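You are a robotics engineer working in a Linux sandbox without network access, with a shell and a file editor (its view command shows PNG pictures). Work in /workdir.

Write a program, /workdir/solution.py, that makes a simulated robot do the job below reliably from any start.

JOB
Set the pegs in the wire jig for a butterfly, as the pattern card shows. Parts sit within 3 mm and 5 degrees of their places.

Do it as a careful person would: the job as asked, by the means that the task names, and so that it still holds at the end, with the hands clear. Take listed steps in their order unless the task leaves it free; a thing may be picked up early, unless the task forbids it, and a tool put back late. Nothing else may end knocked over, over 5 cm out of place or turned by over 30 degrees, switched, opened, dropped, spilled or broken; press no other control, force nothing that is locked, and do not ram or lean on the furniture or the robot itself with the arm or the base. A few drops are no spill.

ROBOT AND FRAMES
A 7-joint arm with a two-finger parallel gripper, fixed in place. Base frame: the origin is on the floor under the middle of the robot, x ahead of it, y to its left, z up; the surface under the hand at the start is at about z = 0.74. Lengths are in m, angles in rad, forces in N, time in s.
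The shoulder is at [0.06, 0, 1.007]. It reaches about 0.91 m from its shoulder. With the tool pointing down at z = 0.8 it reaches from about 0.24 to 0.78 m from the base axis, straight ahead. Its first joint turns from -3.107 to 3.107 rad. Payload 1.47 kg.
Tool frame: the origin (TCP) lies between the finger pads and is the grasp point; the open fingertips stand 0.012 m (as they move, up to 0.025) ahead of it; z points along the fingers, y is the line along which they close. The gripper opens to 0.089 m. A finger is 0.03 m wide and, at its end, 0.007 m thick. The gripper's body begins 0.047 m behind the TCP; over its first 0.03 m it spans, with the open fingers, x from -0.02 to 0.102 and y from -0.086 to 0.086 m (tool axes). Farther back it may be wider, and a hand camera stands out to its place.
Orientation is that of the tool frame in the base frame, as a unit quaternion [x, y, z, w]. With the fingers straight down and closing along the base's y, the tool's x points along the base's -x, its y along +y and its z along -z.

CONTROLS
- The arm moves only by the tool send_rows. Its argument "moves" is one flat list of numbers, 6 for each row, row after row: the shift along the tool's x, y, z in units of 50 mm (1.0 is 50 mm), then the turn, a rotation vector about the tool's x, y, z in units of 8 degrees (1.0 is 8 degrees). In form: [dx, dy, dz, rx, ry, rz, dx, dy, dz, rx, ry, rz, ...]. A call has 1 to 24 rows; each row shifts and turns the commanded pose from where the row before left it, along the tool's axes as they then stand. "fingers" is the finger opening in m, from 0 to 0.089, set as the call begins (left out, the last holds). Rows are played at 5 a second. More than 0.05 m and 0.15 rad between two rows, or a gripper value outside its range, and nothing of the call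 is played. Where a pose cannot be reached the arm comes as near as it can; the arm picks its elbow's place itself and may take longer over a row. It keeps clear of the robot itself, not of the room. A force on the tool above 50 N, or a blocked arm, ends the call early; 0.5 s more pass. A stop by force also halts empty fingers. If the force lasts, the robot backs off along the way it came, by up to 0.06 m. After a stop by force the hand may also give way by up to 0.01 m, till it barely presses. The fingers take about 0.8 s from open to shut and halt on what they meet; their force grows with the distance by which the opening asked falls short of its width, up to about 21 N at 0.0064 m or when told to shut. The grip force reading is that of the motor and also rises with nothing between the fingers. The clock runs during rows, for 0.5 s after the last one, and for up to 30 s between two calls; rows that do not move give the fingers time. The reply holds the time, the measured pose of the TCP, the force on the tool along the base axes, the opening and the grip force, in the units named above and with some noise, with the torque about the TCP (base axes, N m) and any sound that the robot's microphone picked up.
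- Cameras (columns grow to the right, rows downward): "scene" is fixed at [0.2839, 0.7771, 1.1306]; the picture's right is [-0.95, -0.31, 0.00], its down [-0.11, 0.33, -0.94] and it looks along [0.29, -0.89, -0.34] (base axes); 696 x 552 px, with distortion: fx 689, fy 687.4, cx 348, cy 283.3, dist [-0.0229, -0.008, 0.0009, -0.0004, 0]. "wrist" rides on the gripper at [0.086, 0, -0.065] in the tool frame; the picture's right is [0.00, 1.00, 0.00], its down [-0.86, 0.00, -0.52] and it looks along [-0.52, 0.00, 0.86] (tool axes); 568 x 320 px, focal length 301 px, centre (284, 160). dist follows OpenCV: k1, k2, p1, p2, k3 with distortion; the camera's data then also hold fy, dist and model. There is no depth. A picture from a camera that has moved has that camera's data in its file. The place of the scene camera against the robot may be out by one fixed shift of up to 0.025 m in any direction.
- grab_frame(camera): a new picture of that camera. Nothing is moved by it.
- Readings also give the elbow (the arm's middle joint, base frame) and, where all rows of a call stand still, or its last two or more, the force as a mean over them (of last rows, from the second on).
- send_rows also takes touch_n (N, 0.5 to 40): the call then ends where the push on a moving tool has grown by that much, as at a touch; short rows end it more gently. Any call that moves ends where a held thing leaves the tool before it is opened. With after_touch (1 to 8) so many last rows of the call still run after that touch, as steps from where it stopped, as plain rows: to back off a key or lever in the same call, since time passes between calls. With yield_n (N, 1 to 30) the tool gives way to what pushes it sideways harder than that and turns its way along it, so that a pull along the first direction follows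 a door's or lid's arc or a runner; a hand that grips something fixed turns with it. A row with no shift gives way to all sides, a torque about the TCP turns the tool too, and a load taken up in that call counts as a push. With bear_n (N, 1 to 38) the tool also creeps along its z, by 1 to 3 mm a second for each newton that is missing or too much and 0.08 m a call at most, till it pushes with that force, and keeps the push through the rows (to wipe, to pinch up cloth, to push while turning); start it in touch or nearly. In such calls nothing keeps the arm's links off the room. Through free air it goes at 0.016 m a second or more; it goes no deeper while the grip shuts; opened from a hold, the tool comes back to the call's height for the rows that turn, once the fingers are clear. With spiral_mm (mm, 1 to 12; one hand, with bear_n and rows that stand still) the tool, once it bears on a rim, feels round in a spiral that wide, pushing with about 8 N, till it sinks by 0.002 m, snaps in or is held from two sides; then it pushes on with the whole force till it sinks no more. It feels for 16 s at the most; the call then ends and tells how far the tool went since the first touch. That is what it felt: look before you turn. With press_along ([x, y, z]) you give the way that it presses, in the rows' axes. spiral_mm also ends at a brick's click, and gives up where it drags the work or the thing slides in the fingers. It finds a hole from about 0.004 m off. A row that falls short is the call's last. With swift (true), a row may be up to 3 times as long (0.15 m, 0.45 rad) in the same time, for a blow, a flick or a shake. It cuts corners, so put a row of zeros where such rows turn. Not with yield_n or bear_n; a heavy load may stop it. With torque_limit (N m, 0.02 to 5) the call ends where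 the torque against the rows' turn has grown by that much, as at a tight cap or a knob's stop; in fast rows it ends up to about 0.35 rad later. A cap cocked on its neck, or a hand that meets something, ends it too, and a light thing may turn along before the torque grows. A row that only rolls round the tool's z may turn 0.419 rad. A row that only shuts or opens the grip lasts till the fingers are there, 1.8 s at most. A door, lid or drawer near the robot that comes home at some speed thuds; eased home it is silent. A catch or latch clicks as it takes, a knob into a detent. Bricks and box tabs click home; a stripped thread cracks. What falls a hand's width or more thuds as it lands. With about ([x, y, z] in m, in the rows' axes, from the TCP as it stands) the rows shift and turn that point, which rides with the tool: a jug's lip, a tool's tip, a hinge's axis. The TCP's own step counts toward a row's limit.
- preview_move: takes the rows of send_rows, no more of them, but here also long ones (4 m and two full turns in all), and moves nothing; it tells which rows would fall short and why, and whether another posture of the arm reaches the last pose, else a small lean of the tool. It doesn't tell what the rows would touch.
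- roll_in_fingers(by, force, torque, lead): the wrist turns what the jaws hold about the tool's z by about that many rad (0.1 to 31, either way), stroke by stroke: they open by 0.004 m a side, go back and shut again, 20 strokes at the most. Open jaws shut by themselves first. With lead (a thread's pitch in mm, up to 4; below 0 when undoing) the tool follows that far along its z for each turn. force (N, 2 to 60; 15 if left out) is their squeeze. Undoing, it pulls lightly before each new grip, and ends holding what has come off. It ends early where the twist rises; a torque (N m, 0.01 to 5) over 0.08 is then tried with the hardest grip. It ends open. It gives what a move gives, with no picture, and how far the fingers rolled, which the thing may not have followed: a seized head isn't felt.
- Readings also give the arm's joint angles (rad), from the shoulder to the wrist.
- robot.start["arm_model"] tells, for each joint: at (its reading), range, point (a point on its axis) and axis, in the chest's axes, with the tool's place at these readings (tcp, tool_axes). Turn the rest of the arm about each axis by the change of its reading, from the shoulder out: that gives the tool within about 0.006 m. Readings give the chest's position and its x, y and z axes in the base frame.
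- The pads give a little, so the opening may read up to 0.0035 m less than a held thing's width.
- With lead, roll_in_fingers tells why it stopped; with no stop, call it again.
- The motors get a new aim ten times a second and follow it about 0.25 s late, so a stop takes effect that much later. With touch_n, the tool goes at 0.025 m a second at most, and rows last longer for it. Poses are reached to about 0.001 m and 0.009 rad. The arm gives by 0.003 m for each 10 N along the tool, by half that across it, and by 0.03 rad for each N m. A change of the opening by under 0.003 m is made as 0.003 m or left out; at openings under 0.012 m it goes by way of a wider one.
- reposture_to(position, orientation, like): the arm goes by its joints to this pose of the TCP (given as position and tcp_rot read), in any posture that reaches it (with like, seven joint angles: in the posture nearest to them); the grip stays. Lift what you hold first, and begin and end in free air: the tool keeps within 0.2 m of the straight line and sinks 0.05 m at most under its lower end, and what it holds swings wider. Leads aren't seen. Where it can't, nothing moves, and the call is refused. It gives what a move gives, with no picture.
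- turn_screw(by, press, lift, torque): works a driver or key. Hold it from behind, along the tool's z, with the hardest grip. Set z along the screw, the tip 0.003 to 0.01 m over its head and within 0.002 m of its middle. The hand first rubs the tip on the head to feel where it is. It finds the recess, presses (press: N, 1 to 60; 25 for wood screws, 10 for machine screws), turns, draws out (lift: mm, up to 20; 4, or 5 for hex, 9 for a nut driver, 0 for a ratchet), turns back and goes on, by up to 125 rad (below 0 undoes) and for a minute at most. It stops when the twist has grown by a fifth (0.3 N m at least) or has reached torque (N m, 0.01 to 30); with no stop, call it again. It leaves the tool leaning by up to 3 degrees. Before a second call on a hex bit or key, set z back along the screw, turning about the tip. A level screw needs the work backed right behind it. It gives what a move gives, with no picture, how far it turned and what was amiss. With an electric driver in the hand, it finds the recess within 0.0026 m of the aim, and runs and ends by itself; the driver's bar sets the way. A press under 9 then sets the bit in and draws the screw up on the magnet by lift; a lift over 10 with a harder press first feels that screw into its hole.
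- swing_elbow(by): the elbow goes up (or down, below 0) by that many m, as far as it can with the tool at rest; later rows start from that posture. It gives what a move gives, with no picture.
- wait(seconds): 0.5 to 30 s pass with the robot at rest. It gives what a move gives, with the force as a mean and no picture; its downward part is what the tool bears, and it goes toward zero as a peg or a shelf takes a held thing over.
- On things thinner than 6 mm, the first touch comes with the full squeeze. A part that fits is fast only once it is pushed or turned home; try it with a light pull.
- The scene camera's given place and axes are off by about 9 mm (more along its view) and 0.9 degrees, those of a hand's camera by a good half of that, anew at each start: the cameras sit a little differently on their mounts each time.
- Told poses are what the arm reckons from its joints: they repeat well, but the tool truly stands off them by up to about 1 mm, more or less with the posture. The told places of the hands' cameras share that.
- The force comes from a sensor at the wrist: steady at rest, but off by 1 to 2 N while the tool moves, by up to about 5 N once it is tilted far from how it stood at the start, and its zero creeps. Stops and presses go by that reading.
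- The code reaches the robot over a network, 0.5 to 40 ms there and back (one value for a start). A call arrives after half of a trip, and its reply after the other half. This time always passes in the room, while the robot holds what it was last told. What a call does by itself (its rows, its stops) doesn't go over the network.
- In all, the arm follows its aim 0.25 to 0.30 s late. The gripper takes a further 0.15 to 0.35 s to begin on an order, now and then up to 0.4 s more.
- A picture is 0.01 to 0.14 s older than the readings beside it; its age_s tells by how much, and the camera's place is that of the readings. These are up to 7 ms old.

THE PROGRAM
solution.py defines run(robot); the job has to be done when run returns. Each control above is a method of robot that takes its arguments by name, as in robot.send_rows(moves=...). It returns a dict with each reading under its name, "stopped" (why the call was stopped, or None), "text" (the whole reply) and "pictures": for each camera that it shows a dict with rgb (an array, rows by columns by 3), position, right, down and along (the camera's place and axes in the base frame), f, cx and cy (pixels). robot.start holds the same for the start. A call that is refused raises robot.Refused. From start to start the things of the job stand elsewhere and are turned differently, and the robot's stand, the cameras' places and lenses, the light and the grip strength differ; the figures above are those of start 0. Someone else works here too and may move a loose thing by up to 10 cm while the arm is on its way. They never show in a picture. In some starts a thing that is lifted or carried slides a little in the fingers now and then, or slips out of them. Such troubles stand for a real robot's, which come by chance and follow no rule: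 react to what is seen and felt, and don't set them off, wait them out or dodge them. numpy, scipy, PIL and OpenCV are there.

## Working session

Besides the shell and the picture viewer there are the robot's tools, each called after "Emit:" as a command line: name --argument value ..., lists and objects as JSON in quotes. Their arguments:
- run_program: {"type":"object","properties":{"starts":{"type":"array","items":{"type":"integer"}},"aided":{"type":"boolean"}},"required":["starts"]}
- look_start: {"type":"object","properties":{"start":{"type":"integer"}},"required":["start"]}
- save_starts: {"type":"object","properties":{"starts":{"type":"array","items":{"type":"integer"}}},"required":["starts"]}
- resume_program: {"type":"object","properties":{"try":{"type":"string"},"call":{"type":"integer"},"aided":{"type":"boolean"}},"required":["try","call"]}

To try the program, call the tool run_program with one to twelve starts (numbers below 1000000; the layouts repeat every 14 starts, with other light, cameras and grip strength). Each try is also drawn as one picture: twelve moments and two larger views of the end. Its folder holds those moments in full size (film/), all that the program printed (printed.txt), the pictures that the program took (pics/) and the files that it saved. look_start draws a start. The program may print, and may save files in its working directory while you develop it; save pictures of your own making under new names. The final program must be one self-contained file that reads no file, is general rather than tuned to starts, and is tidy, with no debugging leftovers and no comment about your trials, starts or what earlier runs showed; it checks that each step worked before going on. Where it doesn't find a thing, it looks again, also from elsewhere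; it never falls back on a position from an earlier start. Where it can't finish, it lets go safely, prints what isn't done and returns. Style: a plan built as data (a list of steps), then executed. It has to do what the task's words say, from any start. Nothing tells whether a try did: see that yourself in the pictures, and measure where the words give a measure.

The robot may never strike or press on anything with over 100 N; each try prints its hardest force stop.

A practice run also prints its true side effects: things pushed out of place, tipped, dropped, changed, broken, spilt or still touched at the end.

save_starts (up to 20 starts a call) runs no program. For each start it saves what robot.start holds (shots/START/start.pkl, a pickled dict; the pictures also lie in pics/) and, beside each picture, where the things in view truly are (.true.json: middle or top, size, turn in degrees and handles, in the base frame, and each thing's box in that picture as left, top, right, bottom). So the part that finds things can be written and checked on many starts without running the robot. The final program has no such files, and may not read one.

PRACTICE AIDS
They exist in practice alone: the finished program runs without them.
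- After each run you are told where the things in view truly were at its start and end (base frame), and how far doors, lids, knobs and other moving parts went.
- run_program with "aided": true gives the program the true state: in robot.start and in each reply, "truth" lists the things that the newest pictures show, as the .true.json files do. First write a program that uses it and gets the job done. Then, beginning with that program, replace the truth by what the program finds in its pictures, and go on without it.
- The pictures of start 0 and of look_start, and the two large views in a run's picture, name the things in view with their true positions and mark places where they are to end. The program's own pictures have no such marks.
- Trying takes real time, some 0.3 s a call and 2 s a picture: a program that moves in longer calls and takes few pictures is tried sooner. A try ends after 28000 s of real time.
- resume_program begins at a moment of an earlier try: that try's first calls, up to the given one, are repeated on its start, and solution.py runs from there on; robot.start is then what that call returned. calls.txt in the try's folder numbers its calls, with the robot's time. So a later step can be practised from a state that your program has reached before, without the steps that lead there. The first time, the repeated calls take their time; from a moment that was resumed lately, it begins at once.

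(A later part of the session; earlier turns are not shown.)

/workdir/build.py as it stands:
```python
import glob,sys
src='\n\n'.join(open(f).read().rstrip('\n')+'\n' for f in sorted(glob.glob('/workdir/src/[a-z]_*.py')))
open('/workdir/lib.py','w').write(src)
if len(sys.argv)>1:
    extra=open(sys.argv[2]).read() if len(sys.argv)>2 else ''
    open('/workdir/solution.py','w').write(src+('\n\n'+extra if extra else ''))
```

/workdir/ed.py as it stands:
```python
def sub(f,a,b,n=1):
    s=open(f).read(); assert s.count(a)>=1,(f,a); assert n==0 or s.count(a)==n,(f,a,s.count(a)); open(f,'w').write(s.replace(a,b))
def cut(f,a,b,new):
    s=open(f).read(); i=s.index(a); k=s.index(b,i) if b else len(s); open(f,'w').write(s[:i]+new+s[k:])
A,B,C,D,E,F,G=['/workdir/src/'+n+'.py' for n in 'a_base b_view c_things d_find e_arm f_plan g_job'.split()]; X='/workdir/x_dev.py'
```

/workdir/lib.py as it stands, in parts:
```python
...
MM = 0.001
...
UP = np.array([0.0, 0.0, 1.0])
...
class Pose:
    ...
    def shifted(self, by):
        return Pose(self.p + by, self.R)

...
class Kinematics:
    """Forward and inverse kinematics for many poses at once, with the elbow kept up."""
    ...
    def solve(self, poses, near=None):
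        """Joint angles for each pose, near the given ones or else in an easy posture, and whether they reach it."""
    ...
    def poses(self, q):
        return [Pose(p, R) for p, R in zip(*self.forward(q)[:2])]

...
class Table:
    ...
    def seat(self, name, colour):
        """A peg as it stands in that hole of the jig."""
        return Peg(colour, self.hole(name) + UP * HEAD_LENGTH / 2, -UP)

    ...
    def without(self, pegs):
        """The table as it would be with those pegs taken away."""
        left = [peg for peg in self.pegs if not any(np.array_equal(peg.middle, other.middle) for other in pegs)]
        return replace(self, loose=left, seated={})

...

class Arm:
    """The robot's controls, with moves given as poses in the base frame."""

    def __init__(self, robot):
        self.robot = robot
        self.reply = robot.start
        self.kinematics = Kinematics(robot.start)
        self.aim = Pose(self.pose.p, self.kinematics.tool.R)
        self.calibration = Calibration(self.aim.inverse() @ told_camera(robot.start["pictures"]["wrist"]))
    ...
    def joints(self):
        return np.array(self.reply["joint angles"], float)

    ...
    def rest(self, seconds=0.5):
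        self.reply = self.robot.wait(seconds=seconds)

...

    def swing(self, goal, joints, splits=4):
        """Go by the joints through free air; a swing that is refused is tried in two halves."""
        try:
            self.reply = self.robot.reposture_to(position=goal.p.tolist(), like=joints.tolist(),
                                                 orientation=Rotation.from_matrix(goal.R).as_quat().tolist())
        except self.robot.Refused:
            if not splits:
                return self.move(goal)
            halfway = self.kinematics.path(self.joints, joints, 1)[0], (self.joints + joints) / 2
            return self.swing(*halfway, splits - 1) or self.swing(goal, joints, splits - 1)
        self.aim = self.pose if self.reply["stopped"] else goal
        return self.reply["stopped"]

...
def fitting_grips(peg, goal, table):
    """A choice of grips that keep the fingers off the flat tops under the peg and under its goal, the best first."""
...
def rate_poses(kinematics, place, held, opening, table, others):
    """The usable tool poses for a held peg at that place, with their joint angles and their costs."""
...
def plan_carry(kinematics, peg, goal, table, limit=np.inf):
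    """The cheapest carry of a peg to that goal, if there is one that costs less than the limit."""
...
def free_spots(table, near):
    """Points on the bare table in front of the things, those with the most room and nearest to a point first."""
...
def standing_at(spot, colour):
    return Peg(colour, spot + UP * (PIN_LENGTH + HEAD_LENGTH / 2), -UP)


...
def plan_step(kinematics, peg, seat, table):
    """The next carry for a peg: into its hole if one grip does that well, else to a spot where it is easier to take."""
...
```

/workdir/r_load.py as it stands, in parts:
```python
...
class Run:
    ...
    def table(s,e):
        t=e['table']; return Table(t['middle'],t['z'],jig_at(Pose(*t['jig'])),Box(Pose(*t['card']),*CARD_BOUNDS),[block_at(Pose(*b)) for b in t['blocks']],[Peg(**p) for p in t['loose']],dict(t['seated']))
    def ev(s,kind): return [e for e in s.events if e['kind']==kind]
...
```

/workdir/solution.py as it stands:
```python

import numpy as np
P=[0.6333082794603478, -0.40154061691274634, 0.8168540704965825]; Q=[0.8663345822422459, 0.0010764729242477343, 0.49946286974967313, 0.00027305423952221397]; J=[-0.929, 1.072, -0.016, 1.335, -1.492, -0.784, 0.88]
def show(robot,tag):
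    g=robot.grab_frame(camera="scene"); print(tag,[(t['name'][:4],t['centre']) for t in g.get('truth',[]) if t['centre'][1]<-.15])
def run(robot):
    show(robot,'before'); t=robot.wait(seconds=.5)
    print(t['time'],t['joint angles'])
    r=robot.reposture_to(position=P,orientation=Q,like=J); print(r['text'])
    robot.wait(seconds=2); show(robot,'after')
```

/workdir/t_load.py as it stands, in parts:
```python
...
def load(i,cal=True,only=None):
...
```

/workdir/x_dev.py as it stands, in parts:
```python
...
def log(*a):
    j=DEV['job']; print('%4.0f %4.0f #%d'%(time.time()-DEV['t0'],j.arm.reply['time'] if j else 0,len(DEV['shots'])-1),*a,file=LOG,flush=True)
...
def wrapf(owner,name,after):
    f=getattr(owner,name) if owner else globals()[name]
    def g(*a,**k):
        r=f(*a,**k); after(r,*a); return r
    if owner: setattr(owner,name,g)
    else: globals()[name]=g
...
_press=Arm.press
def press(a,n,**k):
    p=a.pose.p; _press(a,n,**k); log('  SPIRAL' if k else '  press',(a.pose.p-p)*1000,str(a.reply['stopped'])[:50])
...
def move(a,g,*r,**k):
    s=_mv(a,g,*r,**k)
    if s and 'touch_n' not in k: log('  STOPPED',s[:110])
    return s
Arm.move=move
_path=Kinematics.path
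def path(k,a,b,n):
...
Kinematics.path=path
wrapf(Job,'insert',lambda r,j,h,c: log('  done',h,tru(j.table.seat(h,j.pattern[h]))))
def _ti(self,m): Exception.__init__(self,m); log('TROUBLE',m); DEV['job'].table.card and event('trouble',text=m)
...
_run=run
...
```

Emit:
resume_program --try "027_start105" --call 140 --aided true

```text
start 105: the program ran to its end; ended at 253 s after 5 calls; force stops 0; side effects: none; picture: runs/028_start105/film.png
truly, at the start (base frame, m): wire jig middle [0.658, -0.02, 0.748], turned -90.0 degrees; yellow jig peg middle [0.666, 0.24, 0.763], turned -90.0 degrees; yellow jig peg middle [0.707, -0.178, 0.754], turned 83.0 degrees; blue jig peg middle [0.666, -0.34, 0.763], turned -90.0 degrees; blue jig peg middle [0.758, 0.32, 0.755], turned -5.0 degrees; red jig peg middle [0.608, 0.315, 0.763], turned -90.0 degrees; red jig peg middle [0.711, -0.401, 0.755], turned -99.0 degrees; red jig peg middle [0.562, 0.215, 0.755], turned -70.0 degrees; red jig peg middle [0.715, -0.311, 0.755], turned 171.0 degrees; black jig peg middle [0.605, 0.36, 0.745], turned 172.0 degrees; black jig peg middle [0.564, -0.284, 0.755], turned 13.0 degrees; black jig peg middle [0.576, 0.337, 0.755], turned -5.0 degrees; black jig peg middle [0.563, -0.235, 0.755], turned 141.0 degrees; black jig peg middle [0.709, 0.269, 0.755], turned -4.0 degrees; black jig peg middle [0.712, -0.254, 0.755], turned -170.0 degrees; dark peg block middle [0.638, -0.28, 0.749], turned -90.0 degrees
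truly, at the end (base frame, m): wire jig middle [0.658, -0.02, 0.748], turned -90.0 degrees; yellow jig peg middle [0.666, 0.24, 0.763], turned -90.0 degrees; yellow jig peg middle [0.707, -0.214, 0.758], turned 26.0 degrees; blue jig peg middle [0.665, -0.34, 0.763], turned -88.0 degrees; blue jig peg middle [0.758, 0.32, 0.755], turned -5.0 degrees; red jig peg middle [0.608, 0.315, 0.763], turned -90.0 degrees; red jig peg middle [0.711, -0.401, 0.755], turned -99.0 degrees; red jig peg middle [0.562, 0.215, 0.755], turned -70.0 degrees; red jig peg middle [0.715, -0.311, 0.755], turned 171.0 degrees; black jig peg middle [0.605, 0.36, 0.745], turned 172.0 degrees; black jig peg middle [0.724, -0.042, 0.761], turned 16.0 degrees; black jig peg middle [0.658, -0.042, 0.761], turned -32.0 degrees; black jig peg middle [0.658, 0.002, 0.761], turned -170.0 degrees; black jig peg middle [0.709, 0.269, 0.755], turned -4.0 degrees; black jig peg middle [0.724, 0.002, 0.761], turned -141.0 degrees; dark peg block middle [0.635, -0.281, 0.749], turned -88.0 degrees
before [('yell', [0.707, -0.178, 0.754]), ('blue', [0.666, -0.34, 0.763]), ('red ', [0.711, -0.401, 0.755]), ('red ', [0.715, -0.311, 0.755])]
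246.9 [-0.061, 0.806, -0.003, 1.278, 0.005, 1.056, -0.063]
time: 250.1
position: [0.6331, -0.4016, 0.8173]
tcp_rot: [0.866, 0.001, 0.501, -0.001]
wrist_force: [-3.5, 0.7, 3.0]
wrist_torque: [-0.05, 0.09, -0.08]
gripper_width: 0.0888
grip_force: 0.1
joint angles: [-0.927, 1.075, -0.023, 1.328, -1.499, -0.792, 0.888]
elbow: [0.2291, -0.2269, 1.1001]
chest position: [0.0, 0.0002, 1.0071]
chest axes: [[1.0, -0.0002, 0.0], [0.0002, 1.0, 0.0], [0.0, 0.0, 1.0]]
after [('yell', [0.707, -0.214, 0.758]), ('blue', [0.665, -0.34, 0.763]), ('red ', [0.711, -0.401, 0.755]), ('red ', [0.715, -0.311, 0.755]), ('dark', [0.635, -0.281, 0.749])]
```

```bash
cd /workdir; ls runs/028_start105/film; tail -6 runs/028_start105/calls.txt; for d in runs/02[1267]_*; do grep -H "TROUBLE" $d/log.txt | cut -c6-130; done | grep -E "moved|isn't where"; cat src/dev_kin.py | head -40
```

```text
00_0s.png
01_20s.png
02_32s.png
03_55s.png
04_74s.png
05_109s.png
06_123s.png
07_146s.png
08_176s.png
09_211s.png
10_237s.png
11_253s.png
140 245.9 s grab_frame
141 245.9 s grab_frame
142 246.9 s wait
143 250.1 s reposture_to
144 252.6 s wait
145 252.6 s grab_frame
021_start24/log.txt: 591  640 #94 TROUBLE the red peg has moved
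021_start25/log.txt: 665  704 #123 TROUBLE the black peg has moved
021_start27/log.txt: 383  458 #71 TROUBLE the black peg has moved
022_start34/log.txt: 441  528 #79 TROUBLE a yellow peg isn't where it was
022_start34/log.txt: 897 1111 #179 TROUBLE the yellow peg has moved
022_start34/log.txt:1272 1525 #271 TROUBLE a yellow peg isn't where it was
026_start109/log.txt: 131  119 #26 TROUBLE the black peg has moved
026_start122/log.txt: 411  417 #64 TROUBLE the blue peg has moved
027_start105/log.txt: 287  261 #46 TROUBLE the red peg has moved
027_start148/log.txt: 533  544 #80 TROUBLE the red peg has moved
import numpy as np
from scipy.spatial.transform import Rotation as Rot
def rv(v): return Rot.from_rotvec(v).as_matrix()
def log(R): return Rot.from_matrix(R).as_rotvec()
DOWN=np.diag([-1.,1,-1])
def Rz(d): return rv([0,0,np.radians(d)])
def Ry(d): return rv([0,np.radians(d),0])
class Kin:
    def __init__(s,start):
        m=start['arm_model']; s.at=np.array(m['at']); s.lim=np.array(m['range'])
        c=np.array(start['chest position'])
        s.pt=np.array(m['point'])+c; s.ax=np.array(m['axis']); s.ax/=np.linalg.norm(s.ax,axis=1)[:,None]
        s.tcp=np.array(m['tcp'])+c; s.R=np.array(m['tool_axes']).T
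    def fk(s,q):
        R=np.eye(3);t=np.zeros(3);P=[];A=[]
        for i in range(7):
            P.append(R@s.pt[i]+t);A.append(R@s.ax[i])
            Q=rv(s.ax[i]*(q[i]-s.at[i])); t=t+R@(s.pt[i]-Q@s.pt[i]); R=R@Q
        return R@s.tcp+t,R@s.R,np.array(P),np.array(A)
    def ik(s,p,R,q,fix=(2,)):
        q=np.array(q,float)
        for it in range(100):
            t,Q,P,A=s.fk(q)
            e=np.r_[p-t,0.3*log(R@Q.T)]
            J=np.vstack([np.cross(A,t-P).T,0.3*A.T]); J[:,list(fix)]=0
            d=J.T@np.linalg.solve(J@J.T+1e-4*np.eye(6),e); q+=d*min(1,0.4/np.abs(d).max())
        return q,np.linalg.norm(e)
def rows_to(p0,R0,p1,R1,step=0.04,ang=0.13,n=1):
    w=log(R0.T@R1)
    n=int(max(n,np.ceil(np.linalg.norm(p1-p0)/step),np.ceil(np.linalg.norm(w)/ang)))
    out=[];R=R0
    for i in range(n):
        out.append(list(R.T@(p1-p0)/n/0.05)+list(w/n/np.radians(8))); R=R@rv(w/n)
    return out
def pose(r): return np.array(r['position'],float), Rot.from_quat(r['tcp_rot']).as_matrix()
```

```bash
cd /workdir && cat > t_kn.py <<'EOF'
import pickle,glob,sys,numpy as np
np.set_printoptions(suppress=True,precision=2,linewidth=200)
# unexplained displacements of resting pegs: last seen at A (shot i), later missing while another of that colour turns up at B
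for d in sorted(glob.glob('runs/0[12]*/data.pkl')):
    D=pickle.load(open(d,'rb'))
    if 'events' not in D or not any(s['truth'] for s in D['shots']): continue
    S=D['shots']; seen=[]
    first=min([e['shot'] for e in D['events'] if e['kind']=='survey']+[999])
    for k,s in enumerate(S):
        for t in s['truth']:
            if 'jig peg' not in t['name'] or t['centre'][2]>.785: continue
            c=np.array(t['centre']); m=[x for x in seen if x[0]==t['name'] and np.linalg.norm(x[1]-c)<.004]
            if m: m[0][2]=k; m[0][1]=c; continue
            seen.append([t['name'],c,k,t['tilt']])
            if k>first and abs(c[2]-.761)>.0005 and c[0]>0:
                spots=[e for e in D['events'] if e['kind']=='inspect' and np.linalg.norm((e['peg']['middle']-c)[:2])<.012 and 0<=e['shot']-k<=3 and any(S[j]['held'] for j in range(max(0,k-3),k))]
                if spots: continue
                old=min([x for x in seen[:-1] if x[0]==t['name'] and x[2]<k],key=lambda x:np.linalg.norm(x[1]-c)+.002*(k-x[2]),default=None)
                if old: print(d[5:-9],'#%d-%d'%(old[2],k),t['name'][:4],old[1],'t%d'%old[3],'->',((c-old[1])*1000).round()[:2],'t%d'%t['tilt'],s['who'][-1],S[k-1]['q'][4:],s['q'][4:])
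EOF
python3 t_kn.py | cut -c1-190
```

```text
Traceback (most recent call last):
  File "/workdir/t_kn.py", line 19, in <module>
    if old: print(d[5:-9],'#%d-%d'%(old[2],k),t['name'][:4],old[1],'t%d'%old[3],'->',((c-old[1])*1000).round()[:2],'t%d'%t['tilt'],s['who'][-1],S[k-1]['q'][4:],s['q'][4:])
                                                                                                                                                ~~~~~~^^^^^
KeyError: 'q'
```

```bash
cd /workdir && sed -i "s/if 'events' not in D or/if 'events' not in D or 'q' not in D['shots'][0] or/" t_kn.py; python3 t_kn.py | cut -c1-190
```

```text
017_start16 #44-45 yell [0.61 0.31 0.76] t0 -> [-43.  42.] t32 look [ 1.59  0.89 -2.45] [-0.13  1.21 -0.71]
017_start21 #125-126 blac [0.72 0.   0.76] t0 -> [ -2. -42.] t17 insert [-0.58  0.39  1.  ] [-0.6   0.38  1.07]
017_start21 #157-158 blue [0.76 0.32 0.76] t180 -> [ 33. -63.] t180 look [-0.95 -0.66  0.42] [-0.59  0.96 -1.76]
017_start21 #201-212 blac [ 0.72 -0.04  0.77] t17 -> [ 20. -52.] t90 look [-0.02  1.13 -0.15] [ 0.01  0.55 -0.04]
017_start21 #244-254 blac [ 0.74 -0.09  0.76] t90 -> [-14. -12.] t90 insert [0.01 1.13 0.36] [-0.22  0.31  0.63]
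017_start25 #72-73 yell [0.54 0.19 0.76] t0 -> [-111.  109.] t0 look [ 0.84 -0.31 -0.34] [-0.2   0.57  0.48]
017_start25 #114-128 blac [ 0.71 -0.03  0.74] t90 -> [-34. 238.] t90 look [-0.27 -1.16 -0.04] [-0.2   0.57  0.48]
017_start25 #161-162 yell [0.42 0.3  0.75] t0 -> [ 5. -2.] t33 look [-0.28  1.37 -0.43] [-1.36 -1.04 -0.02]
017_start25 #160-162 blue [0.53 0.3  0.76] t180 -> [-74.  71.] t90 look [-0.28  1.37 -0.43] [-1.36 -1.04 -0.02]
017_start25 #196-197 blue [0.45 0.37 0.75] t90 -> [  19. -123.] t180 look [0.01 0.76 2.03] [-0.2   0.56  0.48]
017_start25 #229-230 yell [0.43 0.3  0.75] t33 -> [-1.  4.] t33 hover [ 1.51 -1.03 -0.22] [-0.27  1.26 -0.39]
017_start25 #238-240 blac [0.68 0.21 0.76] t90 -> [-57.  47.] t90 look [0.01 0.71 0.86] [-1.39  1.07  2.63]
021_start15 #35-36 red  [ 0.57 -0.22  0.76] t0 -> [-44. -63.] t90 look [0.13 1.2  2.76] [-0.07  0.53  0.15]
021_start24 #92-93 red  [ 0.66 -0.13  0.76] t0 -> [ 91. -48.] t90 look [ 0.67 -0.96 -0.06] [0.06 1.24 0.27]
021_start25 #27-28 blac [ 0.58 -0.01  0.76] t0 -> [ 10. 170.] t90 insert [-0.1   0.84 -2.77] [-0.11  0.83 -2.77]
021_start25 #121-122 blac [0.43 0.44 0.74] t90 -> [92. 34.] t90 look [-1.46 -0.98  0.32] [-0.14  1.04 -0.59]
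021_start25 #452-453 blac [ 0.43 -0.12  0.74] t90 -> [-44.  69.] t0 look [ 1.45 -1.06  0.31] [ 1.71 -1.    0.32]
022_start39 #109-114 blac [ 0.43 -0.06  0.74] t90 -> [39. 19.] t90 look [0.01 0.58 2.57] [-0.21  0.57  0.5 ]
026_start101 #76-77 yell [0.52 0.27 0.76] t40 -> [   4. -103.] t180 look [-0.7   0.34  1.25] [-0.04  0.53  0.1 ]
026_start107 #68-69 yell [ 0.7  -0.23  0.76] t39 -> [ 5. -9.] t33 look [-0.    0.94 -0.03] [-1.4  -0.9   0.58]
026_start122 #63-64 blue [0.6  0.51 0.76] t0 -> [35. 41.] t90 pick [-1.56  0.83  2.27] [0.23 0.96 2.22]
026_start132 #116-156 blac [ 0.49 -0.16  0.74] t90 -> [ -7. -17.] t0 look [0.3  1.25 1.47] [ 0.02  0.59 -0.07]
026_start132 #116-156 blac [ 0.49 -0.16  0.74] t90 -> [-2.  4.] t0 look [0.3  1.25 1.47] [ 0.02  0.59 -0.07]
027_start105 #43-44 yell [ 0.71 -0.18  0.75] t34 -> [55.  5.] t90 look [ 0.01  1.06 -0.06] [-1.49 -0.78  0.88]
027_start105 #43-44 blue [ 0.67 -0.34  0.76] t0 -> [-367. -197.] t90 look [ 0.01  1.06 -0.06] [-1.49 -0.78  0.88]
027_start105 #43-44 red  [ 0.71 -0.31  0.76] t0 -> [325. -78.] t90 look [ 0.01  1.06 -0.06] [-1.49 -0.78  0.88]
027_start105 #44-45 blue [ 0.3  -0.54  0.75] t90 -> [-4.  4.] t90 look [-1.49 -0.78  0.88] [-1.23  1.1   2.08]
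027_start105 #45-46 red  [ 0.71 -0.4   0.76] t0 -> [ 51. -77.] t90 pick [-1.23  1.1   2.08] [-0.09  0.93  0.36]
027_start123 #41-42 blue [ 0.71 -0.12  0.76] t0 -> [-88. 158.] t180 look [0.41 1.11 2.84] [-0.21  0.56  0.5 ]
027_start145 #46-47 blac [0.67 0.28 0.76] t0 -> [-25. -99.] t90 look [-0.04  1.06 -2.67] [-0.06  0.51  0.14]
027_start148 #78-79 red  [0.62 0.22 0.76] t0 -> [-57.  72.] t90 look [-0.29 -1.06 -0.02] [-0.04  1.19 -0.11]
```

```bash
cd /workdir; cat > /tmp/x.py <<'EOF'
np.set_printoptions(suppress=True,precision=3,linewidth=200)
def run(robot):
    K=Kinematics(robot.start); now=[np.array(robot.start['joint angles']),0.]
    def go(q,tag):
        q=np.array(q,float); P=K.poses(q[None])[0]; a=now[0]
        path=K.path(a,q,19); z=np.array([p.p[2] for p in path]); ends=min(K.poses(a[None])[0].p[2],P.p[2])
        t0=robot.wait(seconds=.5)['time']
        try: r=robot.reposture_to(position=P.p.tolist(),orientation=Rotation.from_matrix(P.R).as_quat().tolist(),like=q.tolist())
        except robot.Refused as e: print(tag,'REFUSED sink %.3f'%(ends-z.min()),str(e)[:200]); return
        q1=np.array(r['joint angles']); q2=np.array(robot.wait(seconds=1)['joint angles']); now[0]=q2
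        print(tag,'dq %.2f T %.1f sink %.3f'%(np.abs(q-a).max(),r['time']-t0,ends-z.min()),'lag',q2-q1,'off %.2f'%np.abs(q2-q).max())
    b=np.array([0,.2,0,1.7,0,1.1,0])
    go(b,'base')
    for j,d in ((0,.6),(1,-.6),(4,1.5),(5,-1.8),(6,2.)):
        go(b+np.eye(7)[j]*d,'j%d'%(j+1)); go(b,'back')
    go(b+[-.87,.26,0,.05,-1.5,-1.84,.94],'all'); go(b,'back')
    go(b+[0,0,0,0,0,.2,0],'small'); go(b+[0,0,0,0,0,.25,0],'tiny')
EOF
python3 build.py x /tmp/x.py
```

```text
(no output)
```

Emit:
run_program --starts '[105]' --aided true

```text
start 105: the program ran to its end; ended at 73 s after 45 calls; force stops 0; side effects: none; picture: runs/029_start105/film.png
truly, at the start (base frame, m): wire jig middle [0.658, -0.02, 0.748], turned -90.0 degrees; yellow jig peg middle [0.666, 0.24, 0.763], turned -90.0 degrees; yellow jig peg middle [0.707, -0.178, 0.754], turned 83.0 degrees; blue jig peg middle [0.666, -0.34, 0.763], turned -90.0 degrees; blue jig peg middle [0.758, 0.32, 0.755], turned -5.0 degrees; red jig peg middle [0.608, 0.315, 0.763], turned -90.0 degrees; red jig peg middle [0.711, -0.401, 0.755], turned -99.0 degrees; red jig peg middle [0.562, 0.215, 0.755], turned -70.0 degrees; red jig peg middle [0.715, -0.311, 0.755], turned 171.0 degrees; black jig peg middle [0.605, 0.36, 0.745], turned 172.0 degrees; black jig peg middle [0.564, -0.284, 0.755], turned 13.0 degrees; black jig peg middle [0.576, 0.337, 0.755], turned -5.0 degrees; black jig peg middle [0.563, -0.235, 0.755], turned 141.0 degrees; black jig peg middle [0.709, 0.269, 0.755], turned -4.0 degrees; black jig peg middle [0.712, -0.254, 0.755], turned -170.0 degrees; dark peg block middle [0.638, -0.28, 0.749], turned -90.0 degrees
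truly, at the end (base frame, m): wire jig middle [0.658, -0.02, 0.748], turned -90.0 degrees; yellow jig peg middle [0.666, 0.24, 0.763], turned -90.0 degrees; yellow jig peg middle [0.707, -0.178, 0.754], turned 83.0 degrees; blue jig peg middle [0.666, -0.34, 0.763], turned -90.0 degrees; blue jig peg middle [0.758, 0.32, 0.755], turned -5.0 degrees; red jig peg middle [0.608, 0.315, 0.763], turned -90.0 degrees; red jig peg middle [0.711, -0.401, 0.755], turned -99.0 degrees; red jig peg middle [0.562, 0.215, 0.755], turned -70.0 degrees; red jig peg middle [0.715, -0.311, 0.755], turned 171.0 degrees; black jig peg middle [0.605, 0.36, 0.745], turned 172.0 degrees; black jig peg middle [0.564, -0.284, 0.755], turned 13.0 degrees; black jig peg middle [0.576, 0.337, 0.755], turned -5.0 degrees; black jig peg middle [0.563, -0.235, 0.755], turned 141.0 degrees; black jig peg middle [0.709, 0.269, 0.755], turned -4.0 degrees; black jig peg middle [0.712, -0.254, 0.755], turned -170.0 degrees; pale peg block middle [0.638, 0.24, 0.749], turned -90.0 degrees
base dq 2.38 T 3.4 sink -0.018 lag [-0.001 -0.001  0.     0.005  0.002 -0.003  0.002] off 0.00
j1 dq 0.60 T 1.6 sink -0.000 lag [-0.002  0.     0.     0.001  0.002  0.     0.   ] off 0.01
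back dq 0.60 T 1.6 sink -0.000 lag [ 0.002  0.004  0.    -0.004  0.     0.     0.   ] off 0.01
j2 dq 0.60 T 2.2 sink -0.017 lag [0.    0.001 0.    0.    0.    0.    0.   ] off 0.01
back dq 0.60 T 2.2 sink -0.017 lag [ 0.     0.     0.    -0.002  0.     0.     0.   ] off 0.01
j5 dq 1.50 T 2.4 sink -0.000 lag [ 0.     0.     0.     0.     0.     0.    -0.001] off 0.07
back dq 1.49 T 2.4 sink -0.001 lag [0. 0. 0. 0. 0. 0. 0.] off 0.01
j6 dq 1.80 T 3.6 sink -0.011 lag [ 0.    -0.001  0.     0.     0.     0.     0.   ] off 0.04
back dq 1.80 T 2.7 sink -0.011 lag [ 0.002  0.001  0.001 -0.002  0.     0.002  0.   ] off 0.05
j7 dq 2.01 T 3.0 sink -0.000 lag [ 0.     0.     0.     0.     0.     0.    -0.002] off 0.02
back dq 1.99 T 3.0 sink -0.000 lag [ 0.     0.002  0.     0.     0.    -0.001  0.002] off 0.04
all dq 1.84 T 3.2 sink -0.003 lag [0. 0. 0. 0. 0. 0. 0.] off 0.03
back dq 1.85 T 2.9 sink -0.003 lag [0. 0. 0. 0. 0. 0. 0.] off 0.04
small dq 0.20 T 0.9 sink -0.001 lag [ 0.     0.004  0.    -0.003  0.     0.002  0.   ] off 0.04
tiny dq 0.05 T 0.9 sink -0.000 lag [ 0.002  0.002  0.    -0.005  0.     0.004  0.   ] off 0.04
```

```bash
cd /workdir && cat > /tmp/x.py <<'EOF'
np.set_printoptions(suppress=True,precision=2,linewidth=200)
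def run(robot):
    K=Kinematics(robot.start); now=[np.array(robot.start['joint angles']),0.]
    def go(q):
        q=np.array(q,float); P=K.poses(q[None])[0]
        o=dict(position=P.p.tolist(),orientation=Rotation.from_matrix(P.R).as_quat().tolist(),like=q.tolist())
        try: r=robot.reposture_to(**o)
        except robot.Refused as e: return 'R:'+str(e)[:80]
        T=r['time']-now[1]; now[:]=np.array(r['joint angles']),r['time']
        return '%.1f/%.2f'%(T,np.abs(now[0]-q).max())
    b=np.array([0,.2,0,1.7,0,1.1,0]); go(b)
    for name,d in (('j6',[0,0,0,0,0,-1.8,0]),('all',[-.87,.26,0,.05,-1.5,-1.84,.94]),('j5',[-.3,.08,0,-.3,-1.2,-.2,1.7])):
        print(name,[go(b+np.array(d)*(1-i%2)) for i in range(10)])
        for n in (2,3,6):
            print(' ',n,[go(b+np.array(d)*t) for t in np.r_[np.arange(1,n+1),np.arange(n)[::-1]]/n])
EOF
python3 build.py x /tmp/x.py
```

```text
(no output)
```

Emit:
run_program --starts '[105]' --aided true

```text
start 105: the program ran to its end; ended at 183 s after 97 calls; force stops 0; side effects: none; picture: runs/030_start105/film.png
truly, at the start (base frame, m): wire jig middle [0.658, -0.02, 0.748], turned -90.0 degrees; yellow jig peg middle [0.666, 0.24, 0.763], turned -90.0 degrees; yellow jig peg middle [0.707, -0.178, 0.754], turned 83.0 degrees; blue jig peg middle [0.666, -0.34, 0.763], turned -90.0 degrees; blue jig peg middle [0.758, 0.32, 0.755], turned -5.0 degrees; red jig peg middle [0.608, 0.315, 0.763], turned -90.0 degrees; red jig peg middle [0.711, -0.401, 0.755], turned -99.0 degrees; red jig peg middle [0.562, 0.215, 0.755], turned -70.0 degrees; red jig peg middle [0.715, -0.311, 0.755], turned 171.0 degrees; black jig peg middle [0.605, 0.36, 0.745], turned 172.0 degrees; black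 jig peg middle [0.564, -0.284, 0.755], turned 13.0 degrees; black jig peg middle [0.576, 0.337, 0.755], turned -5.0 degrees; black jig peg middle [0.563, -0.235, 0.755], turned 141.0 degrees; black jig peg middle [0.709, 0.269, 0.755], turned -4.0 degrees; black jig peg middle [0.712, -0.254, 0.755], turned -170.0 degrees; dark peg block middle [0.638, -0.28, 0.749], turned -90.0 degrees
truly, at the end (base frame, m): wire jig middle [0.658, -0.02, 0.748], turned -90.0 degrees; yellow jig peg middle [0.666, 0.24, 0.763], turned -90.0 degrees; yellow jig peg middle [0.707, -0.178, 0.754], turned 83.0 degrees; blue jig peg middle [0.666, -0.34, 0.763], turned -90.0 degrees; blue jig peg middle [0.758, 0.32, 0.755], turned -5.0 degrees; red jig peg middle [0.608, 0.315, 0.763], turned -90.0 degrees; red jig peg middle [0.711, -0.401, 0.755], turned -99.0 degrees; red jig peg middle [0.562, 0.215, 0.755], turned -70.0 degrees; red jig peg middle [0.715, -0.311, 0.755], turned 171.0 degrees; black jig peg middle [0.605, 0.36, 0.745], turned 172.0 degrees; black jig peg middle [0.564, -0.284, 0.755], turned 13.0 degrees; black jig peg middle [0.576, 0.337, 0.755], turned -5.0 degrees; black jig peg middle [0.563, -0.235, 0.755], turned 141.0 degrees; black jig peg middle [0.709, 0.269, 0.755], turned -4.0 degrees; black jig peg middle [0.712, -0.254, 0.755], turned -170.0 degrees; pattern card middle [0.929, 0.053, 0.873], turned -91.0 degrees
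j6 ['2.8/0.03', '2.7/0.04', '2.8/0.01', '2.7/0.04', '2.8/0.06', '2.7/0.02', '2.8/0.04', '2.7/0.03', '2.8/0.01', '2.7/0.07']
  2 ['1.8/0.06', '2.5/0.05', '2.5/0.08', '1.8/0.08']
  3 ['1.4/0.08', '1.4/0.07', '1.4/0.09', '1.6/0.10', '1.4/0.01', '1.4/0.01']
  6 ['1.1/0.01', '1.1/0.01', '1.0/0.02', '1.3/0.04', '1.0/0.07', '1.1/0.08', '1.1/0.07', '1.0/0.06', '1.1/0.04', '1.1/0.04', '1.1/0.04', '1.0/0.04']
all ['3.2/0.03', '3.3/0.05', '2.8/0.04', '3.0/0.02', '2.9/0.01', '2.8/0.03', '3.2/0.02', '3.3/0.03', '3.0/0.01', '2.9/0.01']
  2 ['1.8/0.01', '1.8/0.03', '2.6/0.01', '1.9/0.03']
  3 ['2.2/0.03', '1.4/0.06', '1.5/0.02', '1.5/0.02', '2.3/0.01', '1.5/0.01']
  6 ['1.1/0.01', '1.9/0.02', '1.1/0.01', '1.9/0.03', '1.2/0.01', '1.1/0.02', '1.1/0.03', '1.1/0.04', '1.2/0.01', '1.1/0.02', '1.0/0.01', '1.9/0.02']
j5 ['3.5/0.02', '2.6/0.02', '2.6/0.01', '2.6/0.08', '2.7/0.01', '2.7/0.03', '2.7/0.02', '2.6/0.06', '2.6/0.04', '2.7/0.01']
  2 ['1.7/0.02', '1.7/0.01', '1.8/0.06', '1.7/0.00']
  3 ['1.4/0.01', '1.4/0.04', '1.3/0.01', '1.6/0.02', '1.3/0.01', '2.2/0.02']
  6 ['1.8/0.06', '1.1/0.00', '1.2/0.08', '1.0/0.07', '1.1/0.01', '1.1/0.07', '1.8/0.00', '1.1/0.02', '1.0/0.05', '1.1/0.03', '1.0/0.00', '1.1/0.07']
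```

```bash
cd /workdir && python3 - <<'EOF'
import pickle
d=pickle.load(open('runs/027_start105/data.pkl','rb')); s=d['start']
open('/tmp/x.py','w').write('''
np.set_printoptions(suppress=True,precision=2,linewidth=200)
S=%r; QA=np.array(%r); QB=np.array(%r)
def run(robot):
    K=Kinematics(S)
    def things(): return {(t['name'][:3],tuple(t['centre'])) for t in robot.grab_frame(camera='scene').get('truth',[]) if t['centre'][1]<-.15}
    def go(q):
        P=K.poses(q[None])[0]
        return robot.reposture_to(position=P.p.tolist(),orientation=Rotation.from_matrix(P.R).as_quat().tolist(),like=q.tolist())
    def up(q,dz): return K.solve([K.poses(q[None])[0].shifted(UP*dz*MM)],q)[0][0]
    base=things(); print(base)
    for n,dz in ((6,0),(6,-15),(3,0),(3,-15),(2,0),(2,-15),(1,45),(1,30),(1,20),(1,10),(1,0)):
        a,b=up(QA,dz),up(QB,dz); go(a); T=[]
        for rep in range(3):
            for u,v in ((a,b),(b,a)):
                t0=robot.wait(seconds=.5)['time']
                for i in range(1,n+1): r=go(u+(v-u)*i/n)
                T.append(round(r['time']-t0,1))
            now=things()
            if now!=base:
                print(n,dz,rep,T,'CHANGED',now-base); base=now
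        print(n,dz,T)
'''%({k:s[k] for k in ('arm_model','chest position')},d['shots'][43]['q'].tolist(),d['shots'][44]['q'].tolist()))
EOF
python3 build.py x /tmp/x.py
```

```text
(no output)
```

Emit:
resume_program --try "027_start105" --call 140 --aided true

```text
start 105: the program ran to its end; ended at 627 s after 273 calls; force stops 1, the hardest at 50 N; side effects: none; picture: runs/031_start105/film.png
truly, at the start (base frame, m): wire jig middle [0.658, -0.02, 0.748], turned -90.0 degrees; yellow jig peg middle [0.666, 0.24, 0.763], turned -90.0 degrees; yellow jig peg middle [0.707, -0.178, 0.754], turned 83.0 degrees; blue jig peg middle [0.666, -0.34, 0.763], turned -90.0 degrees; blue jig peg middle [0.758, 0.32, 0.755], turned -5.0 degrees; red jig peg middle [0.608, 0.315, 0.763], turned -90.0 degrees; red jig peg middle [0.711, -0.401, 0.755], turned -99.0 degrees; red jig peg middle [0.562, 0.215, 0.755], turned -70.0 degrees; red jig peg middle [0.715, -0.311, 0.755], turned 171.0 degrees; black jig peg middle [0.605, 0.36, 0.745], turned 172.0 degrees; black jig peg middle [0.564, -0.284, 0.755], turned 13.0 degrees; black jig peg middle [0.576, 0.337, 0.755], turned -5.0 degrees; black jig peg middle [0.563, -0.235, 0.755], turned 141.0 degrees; black jig peg middle [0.709, 0.269, 0.755], turned -4.0 degrees; black jig peg middle [0.712, -0.254, 0.755], turned -170.0 degrees; dark peg block middle [0.638, -0.28, 0.749], turned -90.0 degrees
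truly, at the end (base frame, m): wire jig middle [0.658, -0.02, 0.748], turned -90.0 degrees; yellow jig peg middle [0.666, 0.24, 0.763], turned -90.0 degrees; yellow jig peg middle [0.707, -0.178, 0.754], turned 83.0 degrees; blue jig peg middle [0.689, -0.269, 0.771], turned 16.0 degrees; blue jig peg middle [0.758, 0.32, 0.755], turned -5.0 degrees; red jig peg middle [0.608, 0.315, 0.763], turned -90.0 degrees; red jig peg middle [0.762, -0.478, 0.748], turned -146.0 degrees; red jig peg middle [0.562, 0.215, 0.755], turned -70.0 degrees; red jig peg middle [0.739, -0.294, 0.748], turned 126.0 degrees; black jig peg middle [0.605, 0.36, 0.745], turned 172.0 degrees; black jig peg middle [0.724, -0.042, 0.761], turned 16.0 degrees; black jig peg middle [0.658, -0.042, 0.761], turned -32.0 degrees; black jig peg middle [0.658, 0.002, 0.761], turned -170.0 degrees; black jig peg middle [0.709, 0.269, 0.755], turned -4.0 degrees; black jig peg middle [0.724, 0.003, 0.761], turned -141.0 degrees; pattern card middle [0.929, 0.053, 0.873], turned -91.0 degrees
{('red', (0.711, -0.401, 0.755)), ('blu', (0.666, -0.34, 0.763)), ('red', (0.715, -0.311, 0.755)), ('yel', (0.707, -0.178, 0.754))}
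6 0 0 [7.8, 8.8] CHANGED {('red', (0.762, -0.478, 0.748))}
6 0 [7.8, 8.8, 9.6, 7.4, 8.2, 7.5]
6 -15 [6.7, 6.8, 6.7, 6.7, 8.2, 7.2]
3 0 [4.3, 5.9, 5.0, 5.0, 5.1, 4.6]
3 -15 [5.0, 5.3, 5.0, 5.8, 5.8, 5.2]
2 0 [4.3, 5.2, 4.3, 4.3, 4.3, 4.3]
2 -15 [4.3, 3.5, 3.5, 5.1, 4.3, 3.5]
1 45 [4.4, 3.8, 3.1, 3.4, 3.1, 3.0]
1 30 [3.4, 4.1, 4.4, 3.4, 2.9, 3.7]
1 20 1 [3.1, 3.2, 4.0, 3.5] CHANGED {('blu', (0.685, -0.271, 0.771)), ('red', (0.739, -0.294, 0.748))}
1 20 [3.1, 3.2, 4.0, 3.5, 3.5, 3.6]
1 10 0 [1.9, 1.6] CHANGED {('blu', (0.685, -0.264, 0.771))}
1 10 [1.9, 1.6, 3.0, 3.0, 3.2, 3.5]
1 0 2 [3.2, 3.0, 3.1, 2.9, 4.0, 2.8] CHANGED {('blu', (0.689, -0.269, 0.771))}
1 0 [3.2, 3.0, 3.1, 2.9, 4.0, 2.8]
```

```bash
cd /workdir && cat > /tmp/e.py <<'EOF'
from ed import *
cut(E,'    def swing(','    def press(','''    def swing(self, goal, joints):
        """Go by the joints through free air. Returns why the arm stopped on the way, or None.

        The way is cut into short stretches, as the robot may take a detour of its own on a long one.
        """
        length = max(np.abs(joints - self.joints).max() / LONGEST_SWING, np.linalg.norm(goal.p - self.aim.p) / 0.25)
        postures = np.linspace(self.joints, joints, int(length) + 2)[1:]
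        for pose, posture in zip(self.kinematics.poses(postures)[:-1] + [goal], postures):
            try:
                self.reply = self.robot.reposture_to(position=pose.p.tolist(), like=posture.tolist(),
                                                     orientation=Rotation.from_matrix(pose.R).as_quat().tolist())
                stopped = self.reply["stopped"]
                self.aim = self.pose if stopped else pose
            except self.robot.Refused:
                stopped = self.move(pose)
            if stopped:
                return stopped
        return None

''')
sub(E,'''class Arm:''','''LONGEST_SWING = 0.65


class Arm:''')
cut(X,'_path=Kinematics.path','wrapf(Job,\'insert\'','')
sub(X,'''def run(robot):
    try: _run(robot)''','''class Spy:
    def __init__(s,r): s.r=r
    def __getattr__(s,n): return getattr(s.r,n)
    def reposture_to(s,**k):
        try: return s.r.reposture_to(**k)
        except s.r.Refused as e: DEV['refused']=DEV.get('refused',0)+1; log('  REFUSED',DEV['job'].arm.joints.round(2).tolist(),np.round(k['like'],2).tolist(),bool(DEV['job'].held),str(e)[:200]); raise
def run(robot):
    try: _run(Spy(robot))''')
EOF
python3 /tmp/e.py; python3 build.py x x_dev.py
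for s in 123 140 145 148; do echo == $s; grep -B5 -A1 TROUBLE runs/027_start$s/log.txt | cut -c6-150; done
```

```text
== 123
 223 #37   press [ 0.2  0.4 -8. ] None
 229 #38   done F4 err [-1.3  0.1 -0.5] tilt 0/0
 237 #40 inspect blue [ 712. -125.  758.] t0 moved [ 0.4  0.2 -1.3] err [-0.6 -0.6 -1.6] tilt 0/0 s0.95
 237 #40   plan c0.6 x4.0 y0.0 z22.4 g0.0 -> blue [546. 120. 768.] t0 lean 0>0
 248 #41   picked x4.2 y0.0 z22.2 g0.0 w 0.0248
 250 #41 TROUBLE the arm was stopped on its way (the held thing left the tool; the commanded pose is now the measured one)
 302 #55 survey seated 3 blocks 2 loose 11 yel32 yel35 blu179 blu179 red90 red0 red0 bla90 bla0 bla0 bla90

 629 #95   plan c3.0 x-6.0 y0.0 z22.8 g-45.0 -> yellow [665. 169. 767.] t0 lean 7>45
 643 #96   picked x-6.2 y0.0 z23.2 g-45.0 w 0.0356
 647 #97   held x-6.2 y-0.5 z23.2 g-45.0 s0.68 err [-2.2 -0.6 -2. ] tilt 0/2 | before err [-2.2 -1.1 -2. ] tilt 0/2
 659 #98   lowered [ 0.2  0.9 10. ] [1.6 1.4 0.4] True
 662 #98   press [ 0.3  0.4 -8.3] None
 666 #99 TROUBLE the yellow peg isn't seen to stand in H5
 726 #113 survey seated 10 blocks 2 loose 4 blu179 red90 bla90 bla89
== 140
 647 #86   press [-0.1  0.  -8.2] None
 653 #87   done A7 err [ 1.4 -0.4  0.2] tilt 0/0
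 659 #89 inspect black [515. 223. 745.] t90 moved [ 0.7 -0.3 -0.9] err [ 2.2  0.7 -0.4] tilt 90/90 s0.91
 659 #89   plan None
 659 #89   CLEARING None
 659 #89 TROUBLE there is no way to bring the black peg to J7
 786 #119 survey seated 12 blocks 2 loose 2 red89 bla89
== 145
 265 #42   SPIRAL [-1.6  0.6 -8.5] stopped in row 2: it sank and bears again, or is h
 270 #43   done D7 err [ 0.6 -1.5 -0.6] tilt 0/0
 279 #45 inspect black [666. 277. 758.] t0 moved [-0.2 -0.1 -0.5] err [ 0.9 -0.7 -1.9] tilt 0/0 s0.92
 279 #45   plan c0.5 x0.0 y0.0 z22.4 g0.0 -> black [537. -28. 767.] t0 lean 0>0
 292 #46   picked x-0.1 y0.0 z22.6 g0.0 w 0.0109
 294 #46 TROUBLE the arm was stopped on its way (the held thing left the tool; the commanded pose is now the measured one)
 353 #60 survey seated 4 blocks 2 loose 10 yel37 yel31 blu89 blu179 red90 red0 red90 bla90 bla89 bla0
 379 #62 inspect black [665. 321. 758.] t0 moved [ 0.3 -0.3 -0.8] err [ 1.2 -0.9 -2.1] tilt 0/0 s0.92
 379 #62   plan c0.5 x0.0 y0.0 z22.4 g0.0 -> black [537. -27. 767.] t0 lean 0>0
 395 #63   STOPPED stopped in row 3: the held thing left the tool; the commanded pose is now the measured one
 395 #63 TROUBLE the black peg isn't rightly between the fingers
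 521 #93 survey seated 4 blocks 2 loose 10 yel38 yel31 blu89 blu179 red90 red0 red89 bla90 bla89 bla0
== 148
 516 #76   held x3.9 y0.4 z22.1 g0.0 s0.84 err [ 0.8  1.  -0.8] tilt 0/1 | before err [ 0.6  1.4 -0.8] tilt 0/1
 522 #76   lowered [ 0.4 -0.5  0.2] [ 0.  -0.5  0.5] True
 527 #77   done C2 err [ 0.3 -0.1 -0.5] tilt 0/0
 537 #79 inspect red [617. 225. 760.] t0 moved [ 0.7 -0.1  0.3] err [ 58.4 -71.1   6.6] tilt 0/90 s0.48
 537 #79   plan c1.0 x-8.0 y0.0 z21.5 g-15.0 -> red [686. 119. 768.] t0 lean 15>15
 544 #80 TROUBLE the red peg has moved
 602 #94 survey seated 10 blocks 2 loose 4 blu179 red0 red90 bla0

 619 #96   plan c3.8 x-8.0 y0.0 z22.4 g-30.0 -> black [775. -57. 767.] t0 lean 30>30
 637 #97   picked x-7.7 y0.0 z22.5 g-30.0 w 0.0108
 640 #98   held x-7.7 y0.3 z22.5 g-30.0 s0.63 err [ 1.6  0.8 -1.8] tilt 0/0 | before err [ 1.6  1.1 -1.8] tilt 0/0
 646 #98   lowered [ 0.1 -0.   5.1] [0.2 0.  0.4] True
 648 #98   press [ 0.   0.  -8.4] None
 654 #99 TROUBLE the black peg isn't seen to stand in J7
 709 #113 survey seated 11 blocks 2 loose 3 blu179 red0 red89
```

```bash
cd /workdir && cat > t_k.py <<'EOF'
from r_load import *
r=Run('027_start140'); kin=Kinematics(r.d['start']); e=r.ev('trouble')[0]; tb=r.table(e)
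print([(p.colour,(p.middle*1000).round(),round(p.tilt/DEG)) for p in tb.loose],tb.seated)
peg=[p for p in tb.loose if p.colour=='black'][0]; seat=tb.seat('J7','black'); seat=replace(seat,middle=seat.middle+2*MM*UP); print(seat)
spots=free_spots(tb,peg.middle)[:3]; print(spots)
st=standing_at(spots[0],'black'); rest=tb.without([peg])
print(plan_carry(kin,st,seat,rest)); print(len(fitting_grips(st,seat,rest)))
h=fitting_grips(st,seat,rest)[0][2]
print([len(rate_poses(kin,p,h,.021,rest,rest.pegs)[0]) for p in (st,seat)])
print(plan_step(kin,peg,tb.seat('J7','black'),tb))
EOF
python3 t_k.py; sed -n '/#119 survey/,$p' runs/027_start140/log.txt | cut -c6-150 | grep -E "inspect|plan"
```

```text
[('red', array([ 515., -274.,  749.]), 90), ('black', array([515., 223., 745.]), 90)] {'E5': 'red', 'D4': 'black', 'F4': 'black', 'D7': 'black', 'E1': 'red', 'F7': 'black', 'A3': 'red', 'C2': 'blue', 'G2': 'blue', 'B5': 'yellow', 'H5': 'yellow', 'A7': 'black'}
Peg(colour='black', middle=array([ 0.5 , -0.07,  0.77]), axis=array([-0., -0., -1.]))
[[0.41 0.22 0.74]
 [0.41 0.29 0.74]
 [0.41 0.15 0.74]]
Carry(cost=np.float64(0.29765239261001286), goal=Peg(colour='black', middle=array([ 0.5 , -0.07,  0.77]), axis=array([-0., -0., -1.])), held=Peg(colour='black', middle=array([0.  , 0.  , 0.02]), axis=array([0., 0., 1.])), opening=np.float64(0.020999999999999998), pick=Pose(p=array([0.41, 0.22, 0.78]), R=array([[ 0.5 , -0.87,  0.  ],
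       [-0.87, -0.5 ,  0.  ],
       [ 0.  ,  0.  , -1.  ]])), place=Pose(p=array([ 0.5 , -0.07,  0.79]), R=array([[-0.71, -0.71,  0.  ],
       [-0.71,  0.71,  0.  ],
       [ 0.  ,  0.  , -1.  ]])))
51
[22, 18]
None
 822 #121 inspect red [ 515. -275.  748.] t90 moved [ 0.4 -0.7 -0.6] err [ 2.1 -1.1 -0.3] tilt 90/90 s0.97
 822 #121   plan c0.6 x0.0 y0.0 z20.5 g90.0 -> red [ 407. -268.  749.] t90 lean 0>0
 860 #125 inspect red [ 408. -266.  748.] t90 moved [0.8 1.8 0.4] err [ 1.8 -0.1 -0.1] tilt 90/90 s0.95
 860 #125   plan c0.1 x0.0 y0.0 z20.5 g-90.0 -> red [ 367. -198.  749.] t90 lean 0>0
 896 #129 inspect red [ 367. -197.  748.] t90 moved [0.5 0.5 0.5] err [ 1.4 -0.3  0.4] tilt 90/90 s0.92
 896 #129   plan c5.2 x-6.0 y0.0 z25.5 g30.0 -> red [486.  22. 768.] t0 lean 60>30
 942 #134 inspect black [515. 224. 745.] t90 moved [ 1.  -0.3 -0.4] err [2.3 0.8 0.1] tilt 90/90 s0.95
 942 #134   plan c5.5 x-12.0 y0.0 z21.4 g30.0 -> black [407. 222. 761.] t0 lean 60>30
 980 #138 inspect black [407. 222. 760.] t0 moved [ 0.1 -0.1 -0.7] err [ 1.3  0.9 -0.4] tilt 0/0 s0.96
 980 #138   plan c0.3 x0.0 y0.0 z22.4 g0.0 -> black [498. -65. 768.] t0 lean 0>0
```

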